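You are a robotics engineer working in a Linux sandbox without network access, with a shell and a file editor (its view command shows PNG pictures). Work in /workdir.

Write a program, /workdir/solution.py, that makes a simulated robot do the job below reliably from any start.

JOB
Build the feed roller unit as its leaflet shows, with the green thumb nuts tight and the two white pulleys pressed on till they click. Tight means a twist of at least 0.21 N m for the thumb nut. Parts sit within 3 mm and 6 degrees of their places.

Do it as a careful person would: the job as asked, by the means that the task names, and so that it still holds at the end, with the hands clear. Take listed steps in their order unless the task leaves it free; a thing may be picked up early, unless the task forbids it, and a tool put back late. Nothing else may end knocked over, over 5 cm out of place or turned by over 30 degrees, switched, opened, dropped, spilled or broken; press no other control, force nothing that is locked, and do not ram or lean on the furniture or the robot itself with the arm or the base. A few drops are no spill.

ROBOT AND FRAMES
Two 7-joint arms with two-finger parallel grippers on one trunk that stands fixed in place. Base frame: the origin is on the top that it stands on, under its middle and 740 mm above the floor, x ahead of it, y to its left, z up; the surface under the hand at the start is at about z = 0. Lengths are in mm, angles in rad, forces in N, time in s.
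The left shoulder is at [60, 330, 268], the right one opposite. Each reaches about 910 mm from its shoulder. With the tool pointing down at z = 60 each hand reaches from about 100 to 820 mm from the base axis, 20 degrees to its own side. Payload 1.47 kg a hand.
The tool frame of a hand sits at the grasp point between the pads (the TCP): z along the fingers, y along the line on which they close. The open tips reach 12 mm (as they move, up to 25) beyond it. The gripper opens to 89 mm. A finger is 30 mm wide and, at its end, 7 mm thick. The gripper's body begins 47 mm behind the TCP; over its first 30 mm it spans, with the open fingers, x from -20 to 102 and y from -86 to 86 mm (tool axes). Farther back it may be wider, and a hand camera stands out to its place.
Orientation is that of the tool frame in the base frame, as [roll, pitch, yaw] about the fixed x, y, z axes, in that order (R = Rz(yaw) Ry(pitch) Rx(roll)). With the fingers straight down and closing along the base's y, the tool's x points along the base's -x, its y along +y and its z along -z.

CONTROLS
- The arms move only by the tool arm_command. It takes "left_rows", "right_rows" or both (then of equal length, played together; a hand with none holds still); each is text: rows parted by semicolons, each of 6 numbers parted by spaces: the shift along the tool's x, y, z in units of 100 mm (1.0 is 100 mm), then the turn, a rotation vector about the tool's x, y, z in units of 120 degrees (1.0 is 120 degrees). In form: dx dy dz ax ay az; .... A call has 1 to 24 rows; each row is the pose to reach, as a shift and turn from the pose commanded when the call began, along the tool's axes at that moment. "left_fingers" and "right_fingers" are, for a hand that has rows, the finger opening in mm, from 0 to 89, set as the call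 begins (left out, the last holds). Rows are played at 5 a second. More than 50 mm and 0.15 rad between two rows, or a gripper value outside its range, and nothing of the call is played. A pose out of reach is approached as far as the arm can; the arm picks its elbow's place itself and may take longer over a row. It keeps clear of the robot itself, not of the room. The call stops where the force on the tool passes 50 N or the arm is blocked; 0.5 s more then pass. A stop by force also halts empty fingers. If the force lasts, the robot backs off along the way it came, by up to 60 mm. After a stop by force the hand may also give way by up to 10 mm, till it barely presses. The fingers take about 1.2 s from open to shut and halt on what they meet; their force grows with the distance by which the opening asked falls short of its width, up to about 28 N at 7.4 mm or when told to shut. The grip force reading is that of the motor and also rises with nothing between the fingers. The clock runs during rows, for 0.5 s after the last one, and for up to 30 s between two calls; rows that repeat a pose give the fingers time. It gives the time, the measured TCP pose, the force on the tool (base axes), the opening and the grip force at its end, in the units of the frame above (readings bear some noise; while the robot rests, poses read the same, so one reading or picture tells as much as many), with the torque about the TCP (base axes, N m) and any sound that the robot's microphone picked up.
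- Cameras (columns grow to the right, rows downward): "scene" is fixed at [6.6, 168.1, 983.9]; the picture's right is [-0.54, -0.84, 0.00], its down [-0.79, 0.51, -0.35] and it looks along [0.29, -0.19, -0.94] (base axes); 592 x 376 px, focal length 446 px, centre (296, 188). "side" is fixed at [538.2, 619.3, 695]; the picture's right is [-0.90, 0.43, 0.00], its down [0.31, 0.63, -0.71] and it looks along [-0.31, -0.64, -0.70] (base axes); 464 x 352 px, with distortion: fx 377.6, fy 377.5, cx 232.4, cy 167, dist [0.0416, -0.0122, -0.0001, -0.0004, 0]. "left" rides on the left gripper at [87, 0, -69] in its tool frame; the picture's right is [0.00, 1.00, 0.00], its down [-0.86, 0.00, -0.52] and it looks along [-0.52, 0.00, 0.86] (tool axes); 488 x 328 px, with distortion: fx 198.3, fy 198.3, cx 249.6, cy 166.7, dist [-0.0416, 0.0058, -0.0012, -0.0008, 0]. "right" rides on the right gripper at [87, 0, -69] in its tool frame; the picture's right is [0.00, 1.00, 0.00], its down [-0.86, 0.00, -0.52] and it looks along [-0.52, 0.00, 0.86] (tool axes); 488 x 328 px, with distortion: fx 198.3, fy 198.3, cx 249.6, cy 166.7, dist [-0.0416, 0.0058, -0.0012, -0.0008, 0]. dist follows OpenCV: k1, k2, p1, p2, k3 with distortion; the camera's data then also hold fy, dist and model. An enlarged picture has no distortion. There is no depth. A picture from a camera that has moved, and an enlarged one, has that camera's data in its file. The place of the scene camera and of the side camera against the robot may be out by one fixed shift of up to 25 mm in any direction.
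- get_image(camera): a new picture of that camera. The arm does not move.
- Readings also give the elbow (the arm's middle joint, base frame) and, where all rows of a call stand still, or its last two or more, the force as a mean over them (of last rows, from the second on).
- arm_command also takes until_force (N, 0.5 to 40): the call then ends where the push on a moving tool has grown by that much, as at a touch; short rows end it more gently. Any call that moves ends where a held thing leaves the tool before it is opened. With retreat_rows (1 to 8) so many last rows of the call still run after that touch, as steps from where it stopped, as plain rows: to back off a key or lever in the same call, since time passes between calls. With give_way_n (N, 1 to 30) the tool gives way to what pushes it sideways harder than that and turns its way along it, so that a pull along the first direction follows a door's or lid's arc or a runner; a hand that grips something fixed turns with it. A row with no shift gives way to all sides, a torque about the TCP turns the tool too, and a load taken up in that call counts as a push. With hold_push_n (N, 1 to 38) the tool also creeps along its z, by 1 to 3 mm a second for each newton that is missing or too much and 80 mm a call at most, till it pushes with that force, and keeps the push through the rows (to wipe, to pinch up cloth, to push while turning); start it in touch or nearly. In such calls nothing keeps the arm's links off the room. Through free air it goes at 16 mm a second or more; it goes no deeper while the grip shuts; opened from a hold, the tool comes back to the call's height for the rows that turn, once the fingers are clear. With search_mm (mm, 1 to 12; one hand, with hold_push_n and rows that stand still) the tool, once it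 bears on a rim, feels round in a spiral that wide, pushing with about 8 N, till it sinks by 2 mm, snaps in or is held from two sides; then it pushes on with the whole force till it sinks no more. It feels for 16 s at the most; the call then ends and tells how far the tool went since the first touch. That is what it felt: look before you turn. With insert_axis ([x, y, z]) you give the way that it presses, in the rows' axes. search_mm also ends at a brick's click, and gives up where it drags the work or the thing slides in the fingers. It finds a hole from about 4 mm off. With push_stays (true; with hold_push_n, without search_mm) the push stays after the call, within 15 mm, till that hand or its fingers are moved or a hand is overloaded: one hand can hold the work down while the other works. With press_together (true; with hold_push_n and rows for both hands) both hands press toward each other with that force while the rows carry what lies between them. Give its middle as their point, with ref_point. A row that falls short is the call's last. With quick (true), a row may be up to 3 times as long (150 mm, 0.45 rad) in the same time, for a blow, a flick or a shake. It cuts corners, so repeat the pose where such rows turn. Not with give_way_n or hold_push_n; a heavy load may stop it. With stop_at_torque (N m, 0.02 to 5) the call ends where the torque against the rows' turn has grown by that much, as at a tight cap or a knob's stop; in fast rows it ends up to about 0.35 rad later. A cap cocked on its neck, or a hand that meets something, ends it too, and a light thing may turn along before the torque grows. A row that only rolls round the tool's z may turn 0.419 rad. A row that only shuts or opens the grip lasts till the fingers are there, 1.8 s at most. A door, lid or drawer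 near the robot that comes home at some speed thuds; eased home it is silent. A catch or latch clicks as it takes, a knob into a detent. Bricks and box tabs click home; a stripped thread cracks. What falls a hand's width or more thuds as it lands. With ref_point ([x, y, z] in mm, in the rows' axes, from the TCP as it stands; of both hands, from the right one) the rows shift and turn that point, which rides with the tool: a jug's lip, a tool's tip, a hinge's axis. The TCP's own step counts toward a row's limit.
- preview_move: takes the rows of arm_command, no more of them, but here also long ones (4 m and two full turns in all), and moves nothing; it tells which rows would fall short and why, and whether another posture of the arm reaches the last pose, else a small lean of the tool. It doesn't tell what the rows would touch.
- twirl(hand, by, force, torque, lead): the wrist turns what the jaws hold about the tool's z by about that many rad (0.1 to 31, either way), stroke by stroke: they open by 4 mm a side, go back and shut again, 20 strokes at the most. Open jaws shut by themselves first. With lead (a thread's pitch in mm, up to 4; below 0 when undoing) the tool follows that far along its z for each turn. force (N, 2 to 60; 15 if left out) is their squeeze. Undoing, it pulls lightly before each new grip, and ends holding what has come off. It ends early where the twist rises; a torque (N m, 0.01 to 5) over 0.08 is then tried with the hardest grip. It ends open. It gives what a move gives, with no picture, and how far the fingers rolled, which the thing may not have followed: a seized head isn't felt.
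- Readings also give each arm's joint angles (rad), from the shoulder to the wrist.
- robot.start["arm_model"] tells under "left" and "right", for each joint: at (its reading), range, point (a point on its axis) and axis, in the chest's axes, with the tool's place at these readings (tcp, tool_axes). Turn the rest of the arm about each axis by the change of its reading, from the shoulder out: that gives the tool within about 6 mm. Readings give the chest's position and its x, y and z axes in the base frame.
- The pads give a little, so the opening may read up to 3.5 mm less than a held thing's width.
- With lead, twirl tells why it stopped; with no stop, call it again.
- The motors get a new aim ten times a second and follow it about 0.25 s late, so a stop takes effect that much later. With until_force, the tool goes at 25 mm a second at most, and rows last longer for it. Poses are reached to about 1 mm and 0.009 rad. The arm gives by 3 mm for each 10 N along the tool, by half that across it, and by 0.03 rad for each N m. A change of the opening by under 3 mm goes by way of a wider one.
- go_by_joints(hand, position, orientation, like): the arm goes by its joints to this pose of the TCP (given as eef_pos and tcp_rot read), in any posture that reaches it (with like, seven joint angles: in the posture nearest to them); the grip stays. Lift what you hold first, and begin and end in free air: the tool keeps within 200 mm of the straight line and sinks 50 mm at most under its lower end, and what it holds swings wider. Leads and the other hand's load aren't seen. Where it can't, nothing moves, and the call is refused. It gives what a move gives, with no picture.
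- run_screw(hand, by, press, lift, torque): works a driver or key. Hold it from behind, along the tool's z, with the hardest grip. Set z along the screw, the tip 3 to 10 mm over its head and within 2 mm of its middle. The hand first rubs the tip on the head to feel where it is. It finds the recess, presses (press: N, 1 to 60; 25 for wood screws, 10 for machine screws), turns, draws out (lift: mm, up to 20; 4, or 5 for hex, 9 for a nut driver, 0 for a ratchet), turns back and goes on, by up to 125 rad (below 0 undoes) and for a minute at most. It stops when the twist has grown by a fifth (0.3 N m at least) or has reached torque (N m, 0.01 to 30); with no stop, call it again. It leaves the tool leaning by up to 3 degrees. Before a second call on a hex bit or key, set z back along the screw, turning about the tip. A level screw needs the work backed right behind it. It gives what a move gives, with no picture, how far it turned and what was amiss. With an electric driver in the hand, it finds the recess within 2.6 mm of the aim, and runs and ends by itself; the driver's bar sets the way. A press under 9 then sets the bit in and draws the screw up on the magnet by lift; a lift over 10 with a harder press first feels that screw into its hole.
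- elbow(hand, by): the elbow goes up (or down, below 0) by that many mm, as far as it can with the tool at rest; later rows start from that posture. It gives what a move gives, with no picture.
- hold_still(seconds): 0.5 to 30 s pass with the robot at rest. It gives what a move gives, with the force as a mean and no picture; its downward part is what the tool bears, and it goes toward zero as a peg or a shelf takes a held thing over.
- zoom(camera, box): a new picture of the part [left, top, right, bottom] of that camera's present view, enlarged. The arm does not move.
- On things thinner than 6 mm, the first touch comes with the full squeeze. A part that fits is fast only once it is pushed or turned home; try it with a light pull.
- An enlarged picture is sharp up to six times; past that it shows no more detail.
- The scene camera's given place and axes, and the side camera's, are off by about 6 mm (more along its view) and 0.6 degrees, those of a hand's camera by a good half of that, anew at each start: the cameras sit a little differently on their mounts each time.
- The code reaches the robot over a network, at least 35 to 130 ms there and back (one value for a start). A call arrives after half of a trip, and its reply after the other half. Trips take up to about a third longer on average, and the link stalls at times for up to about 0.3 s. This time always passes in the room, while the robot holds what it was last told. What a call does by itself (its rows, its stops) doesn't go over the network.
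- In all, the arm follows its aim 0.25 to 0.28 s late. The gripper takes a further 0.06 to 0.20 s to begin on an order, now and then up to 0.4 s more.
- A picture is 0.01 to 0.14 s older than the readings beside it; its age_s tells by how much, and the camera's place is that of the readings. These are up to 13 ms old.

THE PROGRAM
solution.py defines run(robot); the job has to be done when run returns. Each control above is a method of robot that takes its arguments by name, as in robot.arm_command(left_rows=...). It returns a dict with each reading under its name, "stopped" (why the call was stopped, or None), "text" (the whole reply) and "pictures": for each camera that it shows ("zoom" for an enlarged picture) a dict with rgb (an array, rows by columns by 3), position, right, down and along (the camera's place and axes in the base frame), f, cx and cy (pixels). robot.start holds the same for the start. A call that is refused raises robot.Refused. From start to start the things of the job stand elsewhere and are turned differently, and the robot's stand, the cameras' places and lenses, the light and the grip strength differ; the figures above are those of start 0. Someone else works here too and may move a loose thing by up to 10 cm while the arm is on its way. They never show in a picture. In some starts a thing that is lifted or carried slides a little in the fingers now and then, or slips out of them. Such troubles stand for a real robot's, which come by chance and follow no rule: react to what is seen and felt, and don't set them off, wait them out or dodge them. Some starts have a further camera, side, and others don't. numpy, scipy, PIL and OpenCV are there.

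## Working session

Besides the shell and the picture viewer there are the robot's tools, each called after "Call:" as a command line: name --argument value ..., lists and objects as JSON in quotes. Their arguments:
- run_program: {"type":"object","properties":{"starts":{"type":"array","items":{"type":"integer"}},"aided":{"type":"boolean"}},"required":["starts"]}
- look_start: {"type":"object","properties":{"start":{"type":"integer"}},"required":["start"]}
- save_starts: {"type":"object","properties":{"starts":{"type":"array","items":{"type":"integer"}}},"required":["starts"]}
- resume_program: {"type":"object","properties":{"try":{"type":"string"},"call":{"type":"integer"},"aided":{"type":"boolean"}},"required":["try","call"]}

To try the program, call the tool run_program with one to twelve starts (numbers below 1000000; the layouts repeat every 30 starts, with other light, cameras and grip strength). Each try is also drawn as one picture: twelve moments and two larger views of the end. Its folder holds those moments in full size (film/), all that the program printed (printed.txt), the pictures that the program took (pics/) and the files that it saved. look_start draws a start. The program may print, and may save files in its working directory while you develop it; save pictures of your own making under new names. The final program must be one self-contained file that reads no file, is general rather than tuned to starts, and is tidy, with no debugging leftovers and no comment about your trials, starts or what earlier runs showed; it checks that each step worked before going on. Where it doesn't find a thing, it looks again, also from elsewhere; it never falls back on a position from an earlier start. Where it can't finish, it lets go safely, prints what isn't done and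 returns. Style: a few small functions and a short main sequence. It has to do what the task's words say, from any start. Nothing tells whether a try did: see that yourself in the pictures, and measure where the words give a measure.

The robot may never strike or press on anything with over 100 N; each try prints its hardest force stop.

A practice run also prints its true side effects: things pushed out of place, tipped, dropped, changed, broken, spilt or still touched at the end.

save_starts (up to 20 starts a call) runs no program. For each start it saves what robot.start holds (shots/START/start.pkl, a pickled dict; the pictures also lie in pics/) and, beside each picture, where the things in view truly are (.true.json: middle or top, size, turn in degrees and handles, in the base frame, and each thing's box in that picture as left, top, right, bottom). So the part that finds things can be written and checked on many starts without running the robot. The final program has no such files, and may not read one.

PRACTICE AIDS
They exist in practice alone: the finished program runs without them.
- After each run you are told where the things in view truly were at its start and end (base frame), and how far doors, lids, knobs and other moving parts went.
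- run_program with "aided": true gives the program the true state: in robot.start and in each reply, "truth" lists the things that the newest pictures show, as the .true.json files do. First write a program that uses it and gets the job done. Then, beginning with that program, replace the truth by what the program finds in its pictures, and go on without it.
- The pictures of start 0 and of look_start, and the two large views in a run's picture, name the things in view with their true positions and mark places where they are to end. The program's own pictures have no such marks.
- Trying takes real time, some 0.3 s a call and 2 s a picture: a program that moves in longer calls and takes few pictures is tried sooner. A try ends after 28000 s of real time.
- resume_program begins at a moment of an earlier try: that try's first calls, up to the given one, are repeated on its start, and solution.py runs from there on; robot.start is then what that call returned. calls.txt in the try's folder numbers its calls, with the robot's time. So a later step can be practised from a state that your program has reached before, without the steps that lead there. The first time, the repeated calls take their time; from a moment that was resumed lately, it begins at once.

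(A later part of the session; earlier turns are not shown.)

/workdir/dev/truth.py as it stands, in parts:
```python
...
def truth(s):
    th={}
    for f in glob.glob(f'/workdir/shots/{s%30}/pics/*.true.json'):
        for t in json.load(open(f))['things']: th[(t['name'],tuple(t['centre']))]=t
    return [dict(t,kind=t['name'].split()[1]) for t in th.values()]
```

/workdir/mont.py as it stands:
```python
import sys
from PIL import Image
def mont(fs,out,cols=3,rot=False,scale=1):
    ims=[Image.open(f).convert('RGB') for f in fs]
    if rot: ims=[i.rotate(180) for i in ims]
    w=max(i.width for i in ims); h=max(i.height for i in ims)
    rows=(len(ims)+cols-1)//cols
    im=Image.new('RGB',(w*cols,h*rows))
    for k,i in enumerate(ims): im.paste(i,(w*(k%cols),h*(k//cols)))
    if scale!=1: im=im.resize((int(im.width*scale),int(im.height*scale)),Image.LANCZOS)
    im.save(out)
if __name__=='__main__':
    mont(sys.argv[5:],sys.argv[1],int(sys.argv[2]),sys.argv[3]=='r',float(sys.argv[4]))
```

```bash
cd /workdir && cat src/30_vision.py
```

```text
# ------------------------------------------------------------------ vision

def edge_tensor(image):
    """The colour gradient's products xx, xy and yy at each pixel."""
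    image = cv2.GaussianBlur(image, (0, 0), 0.7)
    gx, gy = (cv2.Sobel(image, cv2.CV_32F, *order) / 8 for order in ((1, 0), (0, 1)))
    return np.dstack([(gx * gx).sum(2), (gx * gy).sum(2), (gy * gy).sum(2)])


def ridges(tensor):
    """Edges as complex numbers: near 1 on any clear edge, at twice its normal's angle."""
    xx, xy, yy = np.moveaxis(tensor, 2, 0)
    field = (xx - yy + 2j * xy) / (cv2.dilate(xx + yy, np.ones((3, 3))) + 0.05)
    field[[0, -1]] = field[:, [0, -1]] = 0
    return field


class View:
    """An enlarged picture with its camera's place and the edges that it shows."""

    def __init__(self, picture, error, distance):
        self.rgb, self.f = picture["rgb"], picture["f"]
        self.centre = np.array([picture["cx"], picture["cy"]]) - 0.5
        axes = np.array([picture[name] for name in ("right", "down", "along")]).T
        self.told = Pose(np.array(picture["position"]), axes)
        self.correct(error)
        image = np.sqrt(self.rgb.astype(np.float32))
        self.tensor = edge_tensor(image)
        self.scale = min(1.0, distance / self.f / 0.7)
        self.field = ridges(edge_tensor(cv2.resize(image, None, fx=self.scale, fy=self.scale,
                                                   interpolation=cv2.INTER_AREA)))

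    def correct(self, error):
        self.eye, self.axes = self.told @ Pose(error[:3], spin(error[3:]))

    def project(self, points):
        local = (points - self.eye) @ self.axes
        return self.centre + self.f * local[..., :2] / local[..., 2:]

    def on_plane(self, pixels, height):
        pixels = np.asarray(pixels, float)
        rays = np.insert((pixels - self.centre) / self.f, 2, 1.0, axis=-1) @ self.axes.T
        return self.eye + rays * (height - self.eye[2]) / rays[..., 2:]

    def shows(self, points, margin=2):
        pixels = self.project(points)
        return ((pixels > margin) & (pixels < np.array(self.rgb.shape[1::-1]) - 1 - margin)).all(-1)

    def sample(self, image, points):
        pixels = self.project(points).astype(np.float32)
        return cv2.remap(image, pixels[..., 0], pixels[..., 1], cv2.INTER_CUBIC)

    def trace(self, shape, pose):
        """A shape's visible edge points, the way across each in space, and its normal in the picture."""
        points, tangents = shape.outline(pose.R.T @ (self.eye - pose.p))
        points, tangents = pose.carry(points), tangents @ pose.R.T
        along = unit(self.project(points + 0.1 * tangents) - self.project(points))
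        return points, unit(np.cross(points - self.eye, tangents)), along[:, 1] - 1j * along[:, 0]

    def agreement(self, shape, pose, shifts):
        """For each shift of the shape, how much of its outline lies on edges (0 to 1)."""
        points, _, normal = self.trace(shape, pose)
        pixels = self.project(points) + (self.project(pose.p + shifts) - self.project(pose.p))[:, None]
        u, v = np.moveaxis(((pixels + 0.5) * self.scale).astype(int), 2, 0)
        rows, columns = self.field.shape
        return (self.field[v.clip(0, rows - 1), u.clip(0, columns - 1)] @ normal.conj() ** 2).real / len(points)

    def nearest_edges(self, shape, pose, reach):
        """Outline points, the way across each, how far along it the picture's edge lies, and a weight."""
        points, across, normal = self.trace(shape, pose)
        offsets = np.linspace(-reach, reach, 25)
        tensor = self.sample(self.tensor, points[:, None] + offsets[:, None] * across[:, None])
        weights = np.c_[normal.real ** 2, 2 * normal.real * normal.imag, normal.imag ** 2]
        strength = np.sqrt(np.einsum("pok,pk->po", tensor, weights).clip(0))
        peaks = np.zeros_like(strength)
        peaks[:, 1:-1] = strength[:, 1:-1] * (strength[:, 1:-1] >= np.maximum(strength[:, :-2], strength[:, 2:]))
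        best = (np.sqrt(peaks) * np.exp(-(offsets / reach) ** 2)).argmax(1)
        weight = np.minimum(peaks[np.arange(len(points)), best] / 0.25, 1) * self.shows(points)
        return points, across, offsets[best], weight

    def colour(self, shape, pose):
        """The median colour of a part's surface."""
        return np.median(self.sample(self.rgb, pose.carry(shape.skin)[None])[0], axis=0) + 1.0


Fit = namedtuple("Fit", "shape pose score")


def scan(views, shape, poses, shifts):
    """Each pose at its best shift, the best first."""
    fits = []
    for pose in poses:
        scores = np.mean([view.agreement(shape, pose, shifts) for view in views], axis=0)
        fits.append(Fit(shape, pose.moved(shifts[scores.argmax()]), scores.max()))
    return sorted(fits, key=lambda fit: -fit.score)


def refine(views, shape, pose, give, axes=np.eye(3), reaches=(2.0, 1.5, 1.0, 0.8, 0.6, 0.6)):
    """Draws the outline onto the edges; give is how far it may shift along and turn about the axes."""
    freedom, total = np.kron(np.eye(2), axes) * give, np.zeros(6)
    for reach in reaches:
        found = [view.nearest_edges(shape, pose, reach) for view in views]
        points, across, offset, weight = (np.concatenate(column) for column in zip(*found))
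        slope, step = np.c_[across, np.cross(points - pose.p, across)] @ freedom, np.zeros(6)
        for _ in range(4):
            weighted = slope.T * weight / (1 + ((offset - slope @ step) / (0.35 * reach)) ** 2)
            step = np.linalg.solve(weighted @ slope + np.eye(6), weighted @ offset - total)
        total, twist = total + step, freedom @ step
        pose = Pose(pose.p + twist[:3], spin(twist[3:]) @ pose.R)
    return Fit(shape, pose, np.mean(weight * np.exp(-((offset - slope @ step) / 0.35) ** 2)))


def busy_spots(view):
    """Pixels around which edges run in all directions, as they do at a small part."""
    size = cv2.GaussianBlur(np.abs(view.field), (0, 0), 7)
    one_way = np.hypot(*(cv2.GaussianBlur(part, (0, 0), 7) for part in (view.field.real, view.field.imag)))
    busy = size - one_way
    rows, columns = np.nonzero((busy == cv2.dilate(busy, np.ones((13, 13)))) & (busy > 0.035))
    return (np.c_[columns, rows] + 0.5) / view.scale - 0.5


def resting(shape, place, support, tilts, turns):
    """Poses of a part on a support at that height, at each tilt and so many azimuths."""
    poses = []
    for tilt in tilts:
        half = shape.reversible and tilt == 90
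        for k in range(1 if tilt % 180 == 0 else turns // 2 if half else turns):
            R = leaning(2 * np.pi * k / turns, tilt * DEG)
            poses.append(Pose(np.array([place[0], place[1], support + shape.depth(R)]), R))
    return poses
```

```bash
cd /workdir && cat dev/lib0.py dev/truth.py; cat runs/008_start7/solution.py; cat dev/t_cal.py dev/t_hint.py
```

```text
import numpy as np, pickle, cv2, time
from scipy.spatial.transform import Rotation as Rot
UP=np.array([0,0,1.])
def tool(yaw,pitch=0.):
    """tool x (camera side) points to yaw; pitch>0 raises the camera side"""
    return Rot.from_euler('z',yaw).as_matrix()@Rot.from_euler('y',-pitch).as_matrix()@np.diag([1.,-1,-1])
class Arm:
    def __init__(s,robot,side):
        s.robot,s.side=robot,side; s.read(robot.start)
        pic=robot.start['pictures'][side]; s.lens=pic
    def read(s,r):
        s.r=r; s.p=np.array(r[s.side+'_eef_pos']); s.R=Rot.from_euler('xyz',r[s.side+'_tcp_rot']).as_matrix()
        s.q=np.array(r[s.side+'_joint angles']); s.w=r[s.side+'_grip_width']; s.F=np.array(r[s.side+'_force']); s.T=np.array(r[s.side+'_wrist_torque'])
        return r
    def rows(s,poses):
        return '; '.join(' '.join('%.5f'%v for v in np.r_[s.R.T@(p-s.p)/100,Rot.from_matrix(s.R.T@R).as_rotvec()/np.radians(120)]) for p,R in poses)
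    def line(s,p,R,step=40):
        p=np.array(p,float); rv=Rot.from_matrix(s.R.T@R).as_rotvec()
        n=int(max(1,np.ceil(np.linalg.norm(p-s.p)/step),np.ceil(np.linalg.norm(rv)/0.14)))
        return [(s.p+(p-s.p)*k/n,s.R@Rot.from_rotvec(rv*k/n).as_matrix()) for k in range(1,n+1)]
    def move(s,p,R=None,fingers=None,step=40,**kw):
        R=s.R if R is None else R
        while True:
            ps=s.line(p,R,step); a={s.side+'_rows':s.rows(ps[:24])}
            if fingers is not None: a[s.side+'_fingers']=fingers
            r=s.read(s.robot.arm_command(**a,**kw))
            if len(ps)<=24 or r['stopped']: return r
    def grip(s,w):
        return s.read(s.robot.arm_command(**{s.side+'_rows':'0 0 0 0 0 0',s.side+'_fingers':w}))
    def look(s,P,size):
        d=s.R.T@(np.array(P)-s.p)-[87,0,-69]
        x,y,z=d[1],d@[-.856,0,-.517],d@[-.517,0,.856]
        L=s.lens; x,y=x/z,y/z; r2=x*x+y*y; k=1+L['dist'][0]*r2+L['dist'][1]*r2*r2
        u,v=L['cx']+L['f']*x*k,L['cy']+L['f']*y*k
        h=min(max(size/z*L['f']/2,27),164); w=h*488/328
        u=np.clip(u,w,488-w); v=np.clip(v,h,328-h)
        pic=s.robot.zoom(camera=s.side,box=[round(u-w),round(v-h),round(u+w),round(v+h)])['pictures']['zoom']
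        pic=dict(pic,p=s.p.copy(),R=s.R.copy(),q=s.q.copy(),w=s.w)
        return pic
    def eye_at(s,P,dist,yaw,pitch=0,ang=20):
        """place camera so P is dist away, ang degrees off tool z toward -x"""
        R=tool(yaw,pitch); a=np.radians(ang)
        return np.array(P)-R@(np.array([87,0,-69])+dist*np.array([-np.sin(a),0,np.cos(a)])),R
def brief(a,tag=''):
    print(tag,'t',a.r['clock'],'p',a.p,'rot',a.r[a.side+'_tcp_rot'],'F',a.F,'T',a.T,'w',a.w,a.r[a.side+'_finger_force'],'stop',a.r['stopped'])
import json,glob
def truth(s):
    th={}
    for f in glob.glob(f'/workdir/shots/{s%30}/pics/*.true.json'):
        for t in json.load(open(f))['things']: th[(t['name'],tuple(t['centre']))]=t
    return [dict(t,kind=t['name'].split()[1]) for t in th.values()]
import numpy as np, pickle, cv2, time
from scipy.spatial.transform import Rotation as Rot
UP=np.array([0,0,1.])
def tool(yaw,pitch=0.):
    """tool x (camera side) points to yaw; pitch>0 raises the camera side"""
    return Rot.from_euler('z',yaw).as_matrix()@Rot.from_euler('y',-pitch).as_matrix()@np.diag([1.,-1,-1])
class Arm:
    def __init__(s,robot,side):
        s.robot,s.side=robot,side; s.read(robot.start)
        pic=robot.start['pictures'][side]; s.lens=pic
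    def read(s,r):
        s.r=r; s.p=np.array(r[s.side+'_eef_pos']); s.R=Rot.from_euler('xyz',r[s.side+'_tcp_rot']).as_matrix()
        s.q=np.array(r[s.side+'_joint angles']); s.w=r[s.side+'_grip_width']; s.F=np.array(r[s.side+'_force']); s.T=np.array(r[s.side+'_wrist_torque'])
        return r
    def rows(s,poses):
        return '; '.join(' '.join('%.5f'%v for v in np.r_[s.R.T@(p-s.p)/100,Rot.from_matrix(s.R.T@R).as_rotvec()/np.radians(120)]) for p,R in poses)
    def line(s,p,R,step=40):
        p=np.array(p,float); rv=Rot.from_matrix(s.R.T@R).as_rotvec()
        n=int(max(1,np.ceil(np.linalg.norm(p-s.p)/step),np.ceil(np.linalg.norm(rv)/0.14)))
        return [(s.p+(p-s.p)*k/n,s.R@Rot.from_rotvec(rv*k/n).as_matrix()) for k in range(1,n+1)]
    def move(s,p,R=None,fingers=None,step=40,**kw):
        R=s.R if R is None else R
        while True:
            ps=s.line(p,R,step); a={s.side+'_rows':s.rows(ps[:24])}
            if fingers is not None: a[s.side+'_fingers']=fingers
            r=s.read(s.robot.arm_command(**a,**kw))
            if len(ps)<=24 or r['stopped']: return r
    def grip(s,w):
        return s.read(s.robot.arm_command(**{s.side+'_rows':'0 0 0 0 0 0',s.side+'_fingers':w}))
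    def look(s,P,size):
        d=s.R.T@(np.array(P)-s.p)-[87,0,-69]
        x,y,z=d[1],d@[-.856,0,-.517],d@[-.517,0,.856]
        L=s.lens; x,y=x/z,y/z; r2=x*x+y*y; k=1+L['dist'][0]*r2+L['dist'][1]*r2*r2
        u,v=L['cx']+L['f']*x*k,L['cy']+L['f']*y*k
        h=min(max(size/z*L['f']/2,27),164); w=h*488/328
        u=np.clip(u,w,488-w); v=np.clip(v,h,328-h)
        pic=s.robot.zoom(camera=s.side,box=[round(u-w),round(v-h),round(u+w),round(v+h)])['pictures']['zoom']
        pic=dict(pic,p=s.p.copy(),R=s.R.copy(),q=s.q.copy(),w=s.w)
        return pic
    def eye_at(s,P,dist,yaw,pitch=0,ang=20):
        """place camera so P is dist away, ang degrees off tool z toward -x"""
        R=tool(yaw,pitch); a=np.radians(ang)
        return np.array(P)-R@(np.array([87,0,-69])+dist*np.array([-np.sin(a),0,np.cos(a)])),R
def brief(a,tag=''):
    print(tag,'t',a.r['clock'],'p',a.p,'rot',a.r[a.side+'_tcp_rot'],'F',a.F,'T',a.T,'w',a.w,a.r[a.side+'_finger_force'],'stop',a.r['stopped'])
def like(side,p,R):
    sg=1 if side=='left' else -1
    S=np.array([60,330*sg,268.]); W=p-247*R[:,2]-S; az=np.arctan2(W[1],W[0])
    r=np.hypot(*W[:2])-76; d=np.hypot(r,W[2])
    bend=np.arccos(np.clip((d*d-297.7**2-351.2**2)/(2*297.7*351.2),-.92,1))
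    j2=np.arctan2(r,W[2])-np.arctan2(351.2*np.sin(bend),297.7+351.2*np.cos(bend))-.178; j4=bend+.401
    yaw=np.arctan2(-R[0,1]*-1,-R[1,1]) 
    j7=(yaw-az+np.pi)%(2*np.pi)-np.pi
    return [-sg*az,j2,0,j4,0,np.pi-j2-j4-np.arcsin(R[:2,2]@[np.cos(az),np.sin(az)]),float(np.clip(sg*j7,-3,3))]
def goto(a,p,R):
    p=np.array(p,float)
    return a.read(a.robot.go_by_joints(hand=a.side,position=list(map(float,p)),orientation=list(map(float,Rot.from_matrix(R).as_euler('xyz'))),like=list(map(float,like(a.side,p,R)))))
def run(robot):
    A={1:Arm(robot,'left'),-1:Arm(robot,'right')}
    def park(sg): goto(A[sg],[130,680*sg,400],tool(sg*1.4))
    for sg in A:
        a=A[sg]; a.move([a.p[0],a.p[1],400]); park(sg)
    pics=[]
    for sg in A:
        a=A[sg]
        for x,y in [(400,850),(130,760),(400,600),(60,520),(400,350),(190,330),(400,110),(110,130)][(0 if sg>0 else 1):]:
            T=np.array([x,y*sg,0.]); S=np.array([60,330*sg,0]); d=T-S; r=np.linalg.norm(d); u=d/r
            if (x,y)==(110,130): u=np.array([.6,-.8*sg,0])
            C=S+u*np.clip(r,330,560)+[0,0,500]
            yaw=np.arctan2(u[1],u[0]); look=np.arctan2((C-T)@u,500)
            R=tool(yaw,np.radians(18)-look)
            try: goto(a,C-R@[87,0,-69],R)
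            except robot.Refused as e: print(x,y*sg,e); continue
            pics.append(a.look(T,360))
        park(sg)
    pickle.dump(pics,open('survey.pkl','wb'))
from fit0 import *
pics=pickle.load(open('../runs/005_start0/calib.pkl','rb'))+pickle.load(open('../runs/006_start0/parts.pkl','rb'))['base']
V=[View(p) for p in pics]
def model(x):
    cx,cy,z,yaw,L,W,s,r=x[:8]; R=Rot.from_euler('z',yaw).as_matrix()
    k=[(-L,-W,0),(L,-W,0),(L,W,0),(-L,W,0)]
    P,T=cat([seg(k[i],k[i-1]) for i in range(4)]+[circle([a*s,0,0],r) for a in(-1,1)])
    return P@R.T+[cx,cy,z],T@R.T
m=cv2.inRange(cv2.cvtColor(V[8].rgb,cv2.COLOR_RGB2HSV),(70,50,50),(95,255,255))
c=max(cv2.findContours(m,0,1)[0],key=len)[:,0]; rect=cv2.minAreaRect(V[8].plane(c,15)[:,:2].astype(np.float32)); print(rect)
x=np.r_[rect[0],15,np.radians(rect[2]+(0 if rect[1][0]>rect[1][1] else 90)),90,40,16,7,np.zeros(6)]
for reach in (14,12,8,6,4,3,2,2):
    obs=[]
    for v in V:
        v.set(x[8:]); obs.append(v.edges(*model(x),reach))
    def res(x,sep=False):
        P=model(x)[0]; out=[]
        for v,(q,n,w) in zip(V,obs):
            v.set(x[8:]); out.append(((v.project(P)-q)*n).sum(1)*w)
        return out if sep else np.concatenate(out)
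    s=least_squares(res,x,loss='cauchy',f_scale=reach/5,x_scale='jac'); x=s.x
    print(reach,x[:11].round(2),np.degrees(x[11:]).round(3),np.median(abs(res(x))))
print([round(float(np.median(abs(r))),2) for r in res(x,True)])
for v,(q,n,w) in zip(V,obs):
    P=model(x)[0]
    s=least_squares(lambda d:((v.project(P+[d[0],d[1],0])-q)*n).sum(1)*w,[0,0.],loss='cauchy',f_scale=.4); print(s.x.round(2),end=' ')
np.save('cal0.npy',x[8:])
from PIL import Image
Image.fromarray(np.hstack([draw(V[i],model(x)[0]) for i in (2,9)])).save('../v/a.png')
import sys,glob,re,pickle,time
exec(''.join(open(f).read() for f in sorted(glob.glob('/workdir/src/[123]*.py'))))
from truth import *
K={'bush':BUSH,'roller':ROLLER,'sleeve':SLEEVE,'nut':NUT,'pillar':PILLAR,'shaft':SHAFT}
rec=[]; t0=time.time(); nsp=[]
for f in sorted(glob.glob('../runs/00[78]_*/survey.pkl')):
    s=int(re.search(r'start(\d+)',f)[1]); pics=pickle.load(open(f,'rb')); V=[View(p,np.zeros(6),500) for p in pics]
    side=[p['p'][1]>0 for p in pics]
    wb={}
    for sd in(True,False):
        px=np.vstack([v.rgb[::8,::8].reshape(-1,3) for v,q in zip(V,side) if q==sd])+1.
        wb[sd]=np.median(px/px[:,1:2],axis=0)
    for v,sd in zip(V,side):
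        sp=busy_spots(v); nsp.append(len(sp))
        for t in truth(s):
            if t['kind'] not in K: continue
            sh=K[t['kind']]; c=np.array(t['centre']); top=c+(Z*(sh.length/2-8) if sh.length>50 else 0)
            if not (v.shows(c,20) and v.shows(top,20)): continue
            d=np.linalg.norm(v.on_plane(sp,top[2])[:,:2]-c[:2],axis=1).min() if len(sp) else 99
            sh_=grid(spread(11,1.),spread(11,1.),[0.])
            fit=scan([v],sh,resting(sh,c,8 if sh.length>50 else 3,(0,90) if sh.length<50 else (0,),24),sh_)[0]
            col=v.colour(sh,fit.pose)/wb[sd]
            ring=np.median(v.sample(v.rgb,(fit.pose.p+circle(24,0*Z,24)[:,:3])[None])[0],axis=0)/wb[sd]
            rec.append((t['kind'],s,t['tilt'],tilt_of(fit.pose.axis)/DEG,d,fit.score,np.linalg.norm(fit.pose.p[:2]-c[:2]),np.log(col[0]/col[1]),np.log(col[1]/col[2]),np.log(col.mean()/ring.mean()),tuple(c)))
print(time.time()-t0,np.mean(nsp))
np.set_printoptions(precision=2,suppress=True,linewidth=200)
for k in K:
    a=np.array([r[4:10] for r in rec if r[0]==k]); print(k,len(a),'d score err rg gb bright'); print(np.percentile(a,[0,5,50,95,100],axis=0).T)
best={}
for r in rec: best.setdefault((r[0],r[1],r[2],r[10]),[]).append((round(float(r[5]),2),int(r[4]),int(r[3])))
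for k,v in best.items():
    if max([x[0] for x in v if x[1]<12]+[0])<.5 or k[2]: print(k[:3],v)
```

View /workdir/start0/pics/000_scene.png

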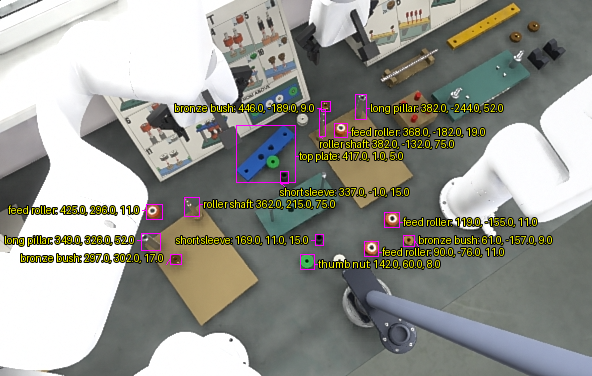

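```bash
cd /workdir && ls v | head -100; ls runs/008_start7 runs/008_start7/* | head -60
```

```text
a.png
b.png
c.png
d.png
e.png
f.png
leaf.png
scenes0.png
scenes1.png
scenes2.png
scenes3.png
scenes4.png
runs/008_start7/calls.txt
runs/008_start7/film.png
runs/008_start7/printed.txt
runs/008_start7/solution.py
runs/008_start7/survey.pkl

runs/008_start7:
calls.txt
film
film.png
pics
printed.txt
solution.py
survey.pkl

runs/008_start7/film:
00_0s.png
01_6s.png
02_6s.png
03_11s.png
04_17s.png
05_23s.png
06_23s.png
07_29s.png
08_35s.png
09_43s.png
10_43s.png
11_43s.png

runs/008_start7/pics:
000_left.json
000_left.png
000_right.json
000_right.png
000_scene.json
000_scene.png
000_side.json
000_side.png
007_zoom.json
007_zoom.png
010_zoom.json
010_zoom.png
012_zoom.json
012_zoom.png
015_zoom.json
015_zoom.png
017_zoom.json
017_zoom.png
019_zoom.json
019_zoom.png
022_zoom.json
022_zoom.png
024_zoom.json
024_zoom.png
028_zoom.json
028_zoom.png
030_zoom.json
030_zoom.png
032_zoom.json
032_zoom.png
```

View /workdir/v/leaf.png

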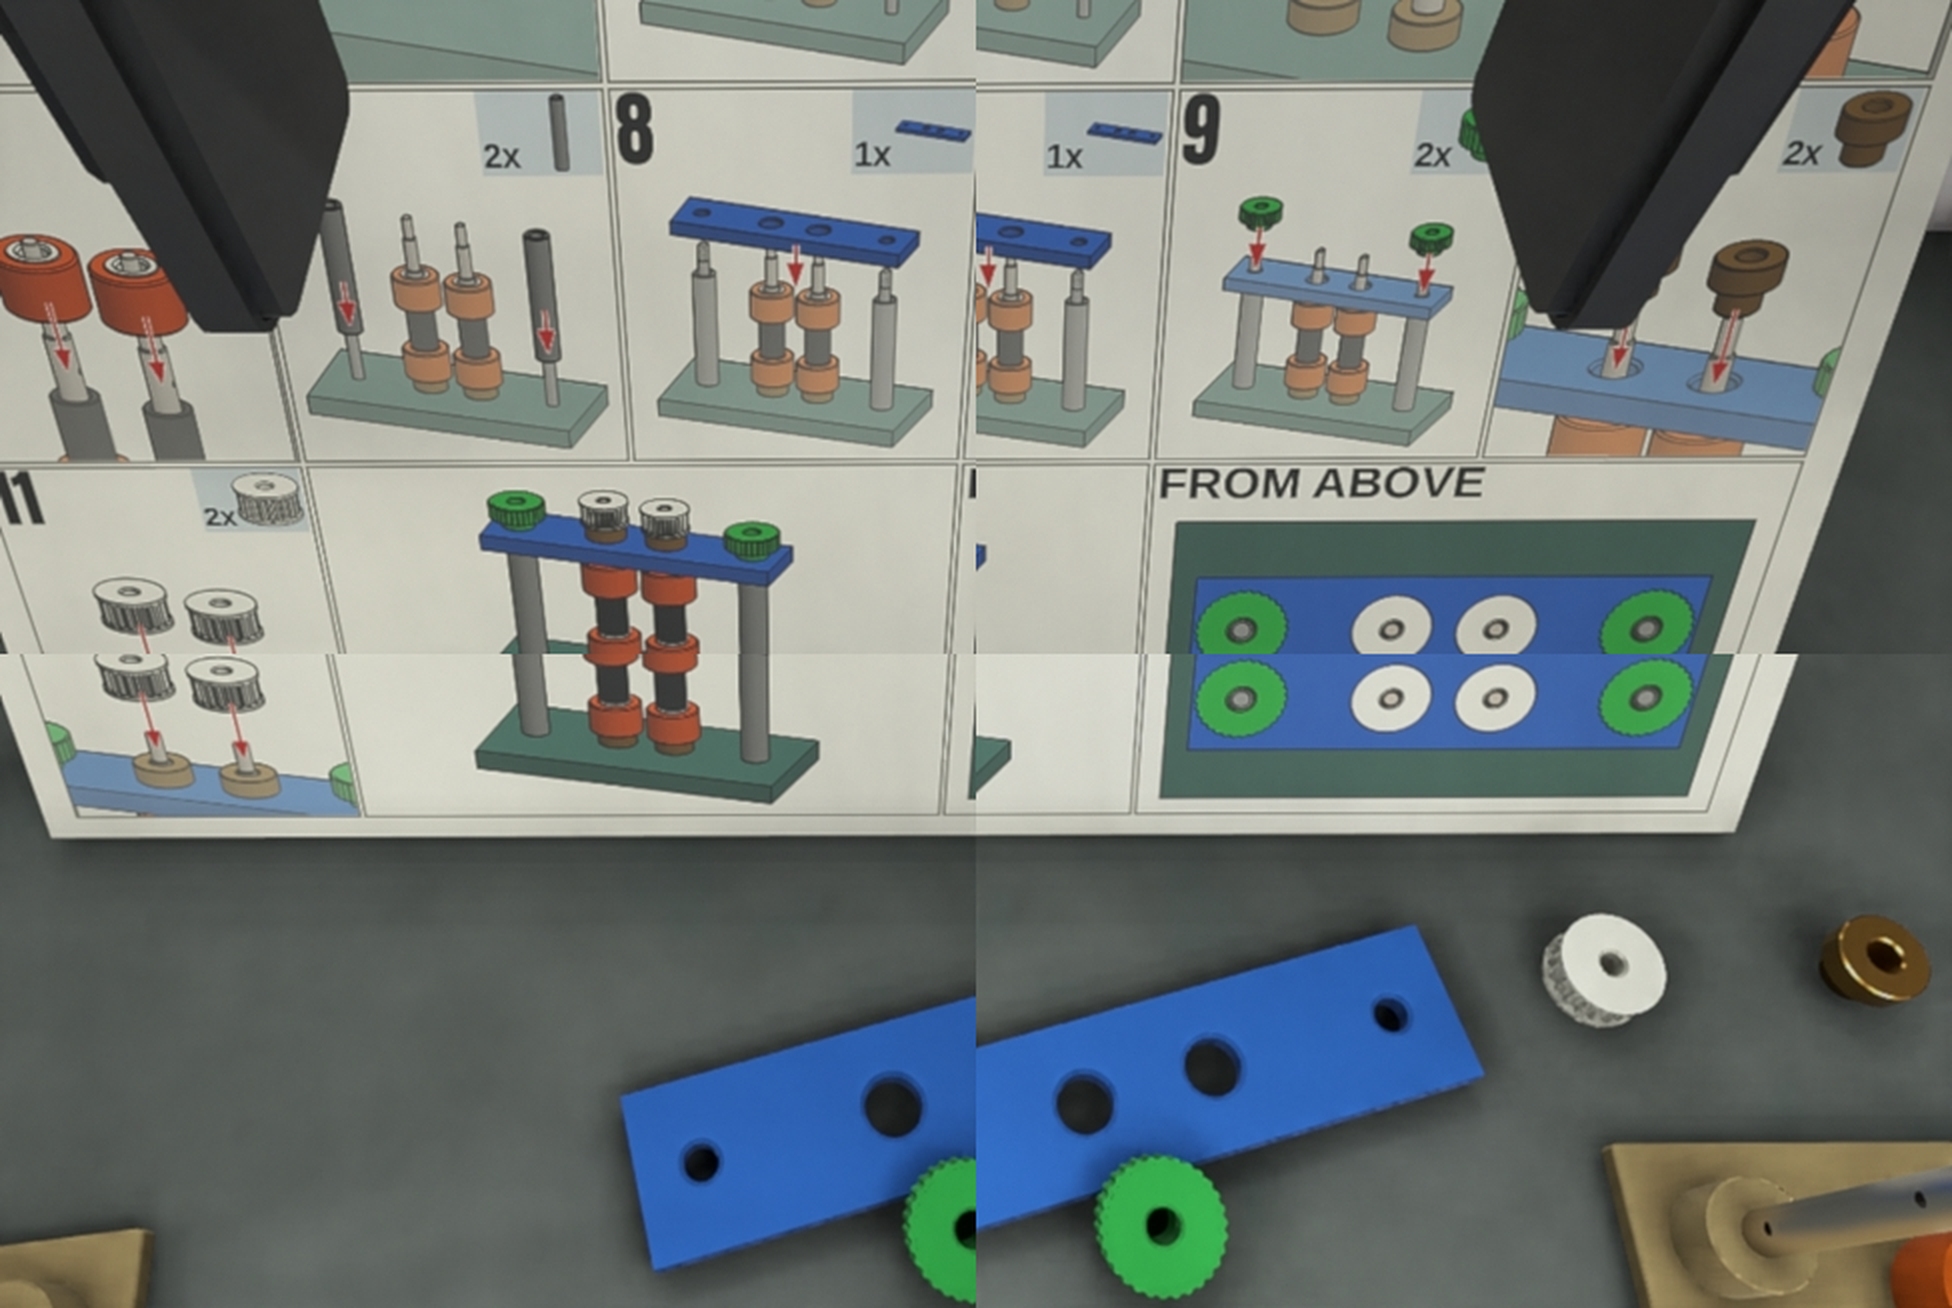

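```bash
cd /workdir && python3 mont.py v/a.png 4 n 0.8 runs/008_start21/pics/*zoom.png; cd dev; python3 -c "
from truth import *
for s in (0,21):
    for t in truth(s): print(s,{k:v for k,v in t.items() if k not in ('box','kind')})
" | cut -c1-200 | head -34
```

```text
0 {'name': 'bronze bush', 'centre': [297.0, 302.0, 17.0], 'size': [22.0, 22.0, 18.0], 'yaw': -136.0, 'tilt': 0, 'foot_top_z': [8.0, 27.0]}
0 {'name': 'roller shaft', 'centre': [362.0, 215.0, 75.0], 'size': [10.0, 10.0, 130.0], 'yaw': 97.0, 'tilt': 0, 'foot_top_z': [10.0, 140.0]}
0 {'name': 'feed roller', 'centre': [90.0, -76.0, 11.0], 'size': [30.0, 30.0, 22.0], 'yaw': 118.0, 'tilt': 0, 'foot_top_z': [0.0, 22.0]}
0 {'name': 'feed roller', 'centre': [425.0, 296.0, 11.0], 'size': [30.0, 30.0, 22.0], 'yaw': -56.0, 'tilt': 0, 'foot_top_z': [0.0, 22.0]}
0 {'name': 'short sleeve', 'centre': [169.0, 11.0, 15.0], 'size': [18.0, 18.0, 30.0], 'yaw': -66.0, 'tilt': 0, 'foot_top_z': [0.0, 30.0]}
0 {'name': 'long pillar', 'centre': [349.0, 326.0, 52.0], 'size': [16.0, 16.0, 88.0], 'yaw': 97.0, 'tilt': 0, 'foot_top_z': [8.0, 96.0]}
0 {'name': 'bronze bush', 'centre': [499.0, 297.0, 9.0], 'size': [22.0, 22.0, 18.0], 'yaw': 177.0, 'tilt': 0, 'foot_top_z': [0.0, 19.0]}
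0 {'name': 'bronze bush', 'centre': [446.0, -189.0, 9.0], 'size': [22.0, 22.0, 18.0], 'yaw': -150.0, 'tilt': 0, 'foot_top_z': [0.0, 19.0]}
0 {'name': 'roller shaft', 'centre': [382.0, -132.0, 75.0], 'size': [10.0, 10.0, 130.0], 'yaw': 90.0, 'tilt': 0, 'foot_top_z': [10.0, 140.0]}
0 {'name': 'feed roller', 'centre': [119.0, -155.0, 11.0], 'size': [30.0, 30.0, 22.0], 'yaw': 10.0, 'tilt': 0, 'foot_top_z': [0.0, 22.0]}
0 {'name': 'feed roller', 'centre': [368.0, -182.0, 19.0], 'size': [30.0, 30.0, 22.0], 'yaw': -15.0, 'tilt': 0, 'foot_top_z': [8.0, 30.0]}
0 {'name': 'short sleeve', 'centre': [337.0, -1.0, 15.0], 'size': [18.0, 18.0, 30.0], 'yaw': -16.0, 'tilt': 0, 'foot_top_z': [0.0, 30.0]}
0 {'name': 'long pillar', 'centre': [382.0, -244.0, 52.0], 'size': [16.0, 16.0, 88.0], 'yaw': 90.0, 'tilt': 0, 'foot_top_z': [8.0, 96.0]}
0 {'name': 'bronze bush', 'centre': [61.0, -157.0, 9.0], 'size': [22.0, 22.0, 18.0], 'yaw': -7.0, 'tilt': 0, 'foot_top_z': [0.0, 19.0]}
0 {'name': 'top plate', 'centre': [417.0, 1.0, 5.0], 'size': [164.0, 40.0, 10.0], 'yaw': -75.0, 'tilt': 0, 'foot_top_z': [0.0, 10.0]}
0 {'name': 'thumb nut', 'centre': [142.0, 60.0, 8.0], 'size': [30.0, 30.0, 16.0], 'yaw': -105.0, 'tilt': 0, 'foot_top_z': [0.0, 16.0]}
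21 {'name': 'bronze bush', 'centre': [123.0, 64.0, 9.0], 'size': [22.0, 22.0, 18.0], 'yaw': 0.0, 'tilt': 0, 'foot_top_z': [0.0, 19.0]}
21 {'name': 'roller shaft', 'centre': [381.0, 152.0, 75.0], 'size': [10.0, 10.0, 130.0], 'yaw': 90.0, 'tilt': 0, 'foot_top_z': [10.0, 140.0]}
21 {'name': 'feed roller', 'centre': [76.0, 210.0, 11.0], 'size': [30.0, 30.0, 22.0], 'yaw': 178.0, 'tilt': 0, 'foot_top_z': [0.0, 22.0]}
21 {'name': 'feed roller', 'centre': [439.0, 93.0, 11.0], 'size': [30.0, 30.0, 22.0], 'yaw': -11.0, 'tilt': 0, 'foot_top_z': [0.0, 22.0]}
21 {'name': 'short sleeve', 'centre': [100.0, 121.0, 15.0], 'size': [18.0, 18.0, 30.0], 'yaw': 114.0, 'tilt': 0, 'foot_top_z': [0.0, 30.0]}
21 {'name': 'long pillar', 'centre': [381.0, 264.0, 52.0], 'size': [16.0, 16.0, 88.0], 'yaw': 90.0, 'tilt': 0, 'foot_top_z': [8.0, 96.0]}
21 {'name': 'bronze bush', 'centre': [400.0, 57.0, 10.0], 'size': [22.0, 22.0, 18.0], 'yaw': -79.0, 'tilt': 65, 'foot_top_z': [-8.0, 28.0]}
21 {'name': 'bronze bush', 'centre': [319.0, -252.0, 17.0], 'size': [22.0, 22.0, 18.0], 'yaw': -92.0, 'tilt': 0, 'foot_top_z': [8.0, 27.0]}
21 {'name': 'roller shaft', 'centre': [379.0, -172.0, 75.0], 'size': [10.0, 10.0, 130.0], 'yaw': 87.0, 'tilt': 0, 'foot_top_z': [10.0, 140.0]}
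21 {'name': 'feed roller', 'centre': [451.0, -42.0, 11.0], 'size': [30.0, 30.0, 22.0], 'yaw': 89.0, 'tilt': 0, 'foot_top_z': [0.0, 22.0]}
21 {'name': 'feed roller', 'centre': [113.0, -224.0, 11.0], 'size': [30.0, 30.0, 22.0], 'yaw': 118.0, 'tilt': 0, 'foot_top_z': [0.0, 22.0]}
21 {'name': 'short sleeve', 'centre': [164.0, 41.0, 15.0], 'size': [18.0, 18.0, 30.0], 'yaw': 138.0, 'tilt': 0, 'foot_top_z': [0.0, 30.0]}
21 {'name': 'long pillar', 'centre': [372.0, -283.0, 52.0], 'size': [16.0, 16.0, 88.0], 'yaw': 87.0, 'tilt': 0, 'foot_top_z': [8.0, 96.0]}
21 {'name': 'bronze bush', 'centre': [125.0, -142.0, 9.0], 'size': [22.0, 22.0, 18.0], 'yaw': -154.0, 'tilt': 0, 'foot_top_z': [0.0, 19.0]}
21 {'name': 'top plate', 'centre': [362.0, -27.0, 5.0], 'size': [164.0, 40.0, 10.0], 'yaw': -91.0, 'tilt': 0, 'foot_top_z': [0.0, 10.0]}
21 {'name': 'thumb nut', 'centre': [349.0, 211.0, 16.0], 'size': [30.0, 30.0, 16.0], 'yaw': 34.0, 'tilt': 0, 'foot_top_z': [8.0, 24.0]}
```

View /workdir/v/a.png

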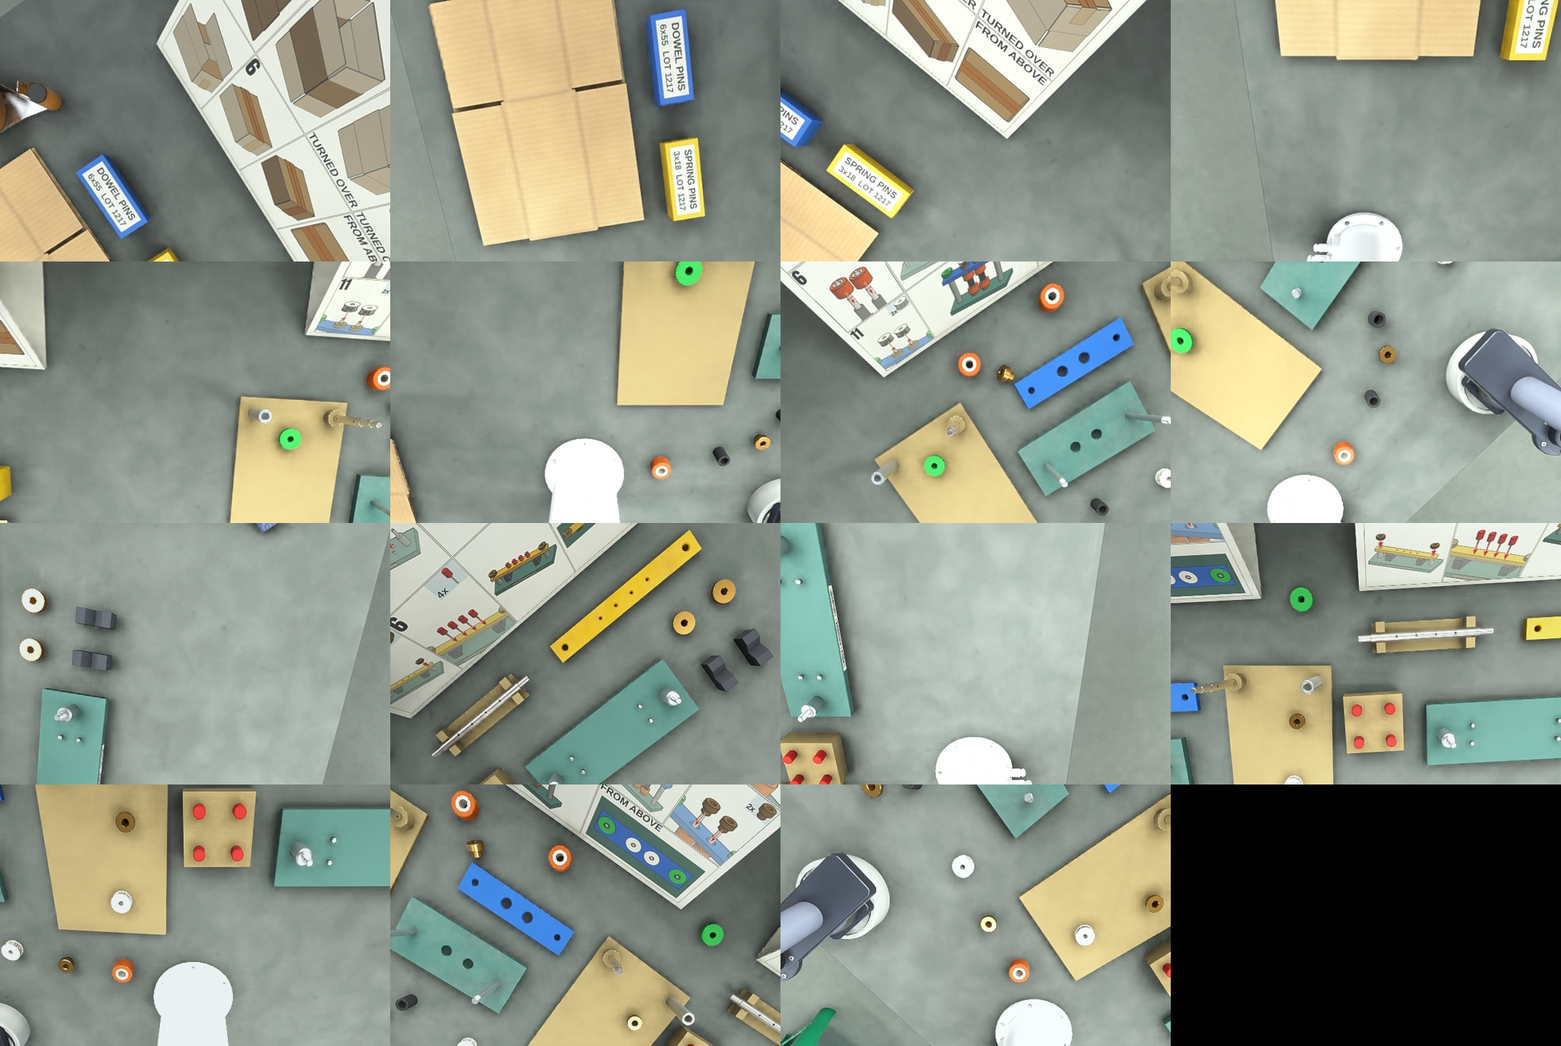

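```bash
cd /workdir && cat runs/008_start21/pics/012_zoom.json; echo; cat runs/008_start21/pics/000_left.json; echo; head -20 runs/008_start21/calls.txt | cut -c1-250; python3 -c "
import pickle,numpy as np
s=pickle.load(open('shots/21/start.pkl','rb'))
print({k:(v if k not in('pictures','text','arm_model') else '..') for k,v in s.items()})
print({k:v for k,v in s['pictures']['left'].items() if k!='rgb'})
print(s['arm_model']['left'])
"
```

```text
{"position": [401.1, 599.8, 499.4], "right": [0.6192, -0.7853, -0.0023], "down": [-0.7636, -0.6028, 0.2312], "along": [-0.183, -0.1414, -0.9729], "f": 431.3, "cx": 242.5, "cy": 269.2, "age_s": 0.127}
{"position": [292.6, 102.2, 371.0], "right": [-0.0004, 1.0, -0.0002], "down": [0.8557, 0.0006, 0.5176], "along": [0.5176, -0.0001, -0.8557], "f": 198.3, "cx": 249.6, "cy": 166.7, "fy": 198.3, "dist": [-0.0416, 0.0058, -0.0012, -0.0008, 0], "model": "radial", "age_s": 0.14}
1 1.2 s arm_command
2 4.8 s go_by_joints
3 6.0 s arm_command
4 9.7 s go_by_joints
5 11.9 s go_by_joints
6 12.0 s zoom
7 13.3 s go_by_joints
8 13.4 s zoom
9 14.9 s go_by_joints
10 14.9 s zoom
11 17.4 s go_by_joints
12 17.5 s zoom
13 19.9 s go_by_joints
14 19.9 s zoom
15 21.2 s go_by_joints
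16 21.3 s zoom
17 22.7 s go_by_joints
18 22.8 s zoom
19 24.1 s go_by_joints
20 24.2 s zoom
{'stopped': None, 'text': '..', 'clock': 0.0, 'left_eef_pos': [378.1, 102.1, 302.7], 'left_tcp_rot': [-3.142, 0.0, -3.141], 'left_force': [-0.9, 0.2, -0.1], 'left_wrist_torque': [-0.02, 0.01, 0.0], 'left_grip_width': 88.7, 'left_finger_force': 0.0, 'left_joint angles': [0.864, -0.304, -0.209, 2.129, -0.065, 1.311, -2.461], 'left_elbow': [42.4, 367.6, 564.1], 'right_eef_pos': [376.0, -269.4, 316.9], 'right_tcp_rot': [-3.141, 0.0, -3.14], 'right_force': [0.4, -0.1, 0.6], 'right_wrist_torque': [-0.01, -0.02, -0.01], 'right_grip_width': 88.9, 'right_finger_force': 0.0, 'right_joint angles': [1.255, -0.812, -0.721, 2.25, -0.499, 1.562, -2.426], 'right_elbow': [38.5, -516.4, 497.4], 'chest position': [-0.1, -0.1, 268.1], 'chest axes': [[1.0, 0.0004, 0.0], [-0.0004, 1.0, 0.0], [0.0, 0.0, 1.0]], 'pictures': '..', 'arm_model': '..'}
{'position': array([292.6, 102.2, 371. ]), 'right': array([-4.e-04,  1.e+00, -2.e-04]), 'down': array([8.557e-01, 6.000e-04, 5.176e-01]), 'along': array([ 5.176e-01, -1.000e-04, -8.557e-01]), 'f': 198.3, 'cx': 249.6, 'cy': 166.7, 'fy': 198.3, 'dist': array([-0.0416,  0.0058, -0.0012, -0.0008,  0.    ]), 'model': 'radial', 'age_s': 0.14}
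{'at': [0.86464, -0.30369, -0.20979, 2.1293, -0.06475, 1.31022, -2.46039], 'range': [[-3.05433, 3.05433], [-2.02458, 2.05949], [-3.05433, 3.05433], [-0.05236, 3.15905], [-3.05433, 3.05433], [-1.65806, 3.10669], [-3.05433, 3.05433]], 'point': [[60.0, 330.0, 0.0], [60.0, 330.0, 0.0], [3.2, 396.6, 279.6], [43.3, 366.5, 295.0], [319.1, 149.5, 281.4], [319.1, 149.5, 281.4], [378.1, 101.7, 184.4]], 'axis': [[0.0, 0.0, -1.0], [0.7609, 0.6489, 0.0], [0.194, -0.2275, -0.9543], [0.6152, 0.7859, -0.0623], [-0.7508, 0.6081, 0.2578], [0.6294, 0.777, 0.0003], [-0.0001, -0.0002, 1.0]], 'slides': [False, False, False, False, False, False, False], 'tcp': [378.2, 101.7, 34.6], 'tool_axes': [[-1.0, -0.0004, -0.0001], [-0.0004, 1.0, 0.0002], [0.0001, 0.0002, -1.0]]}
```

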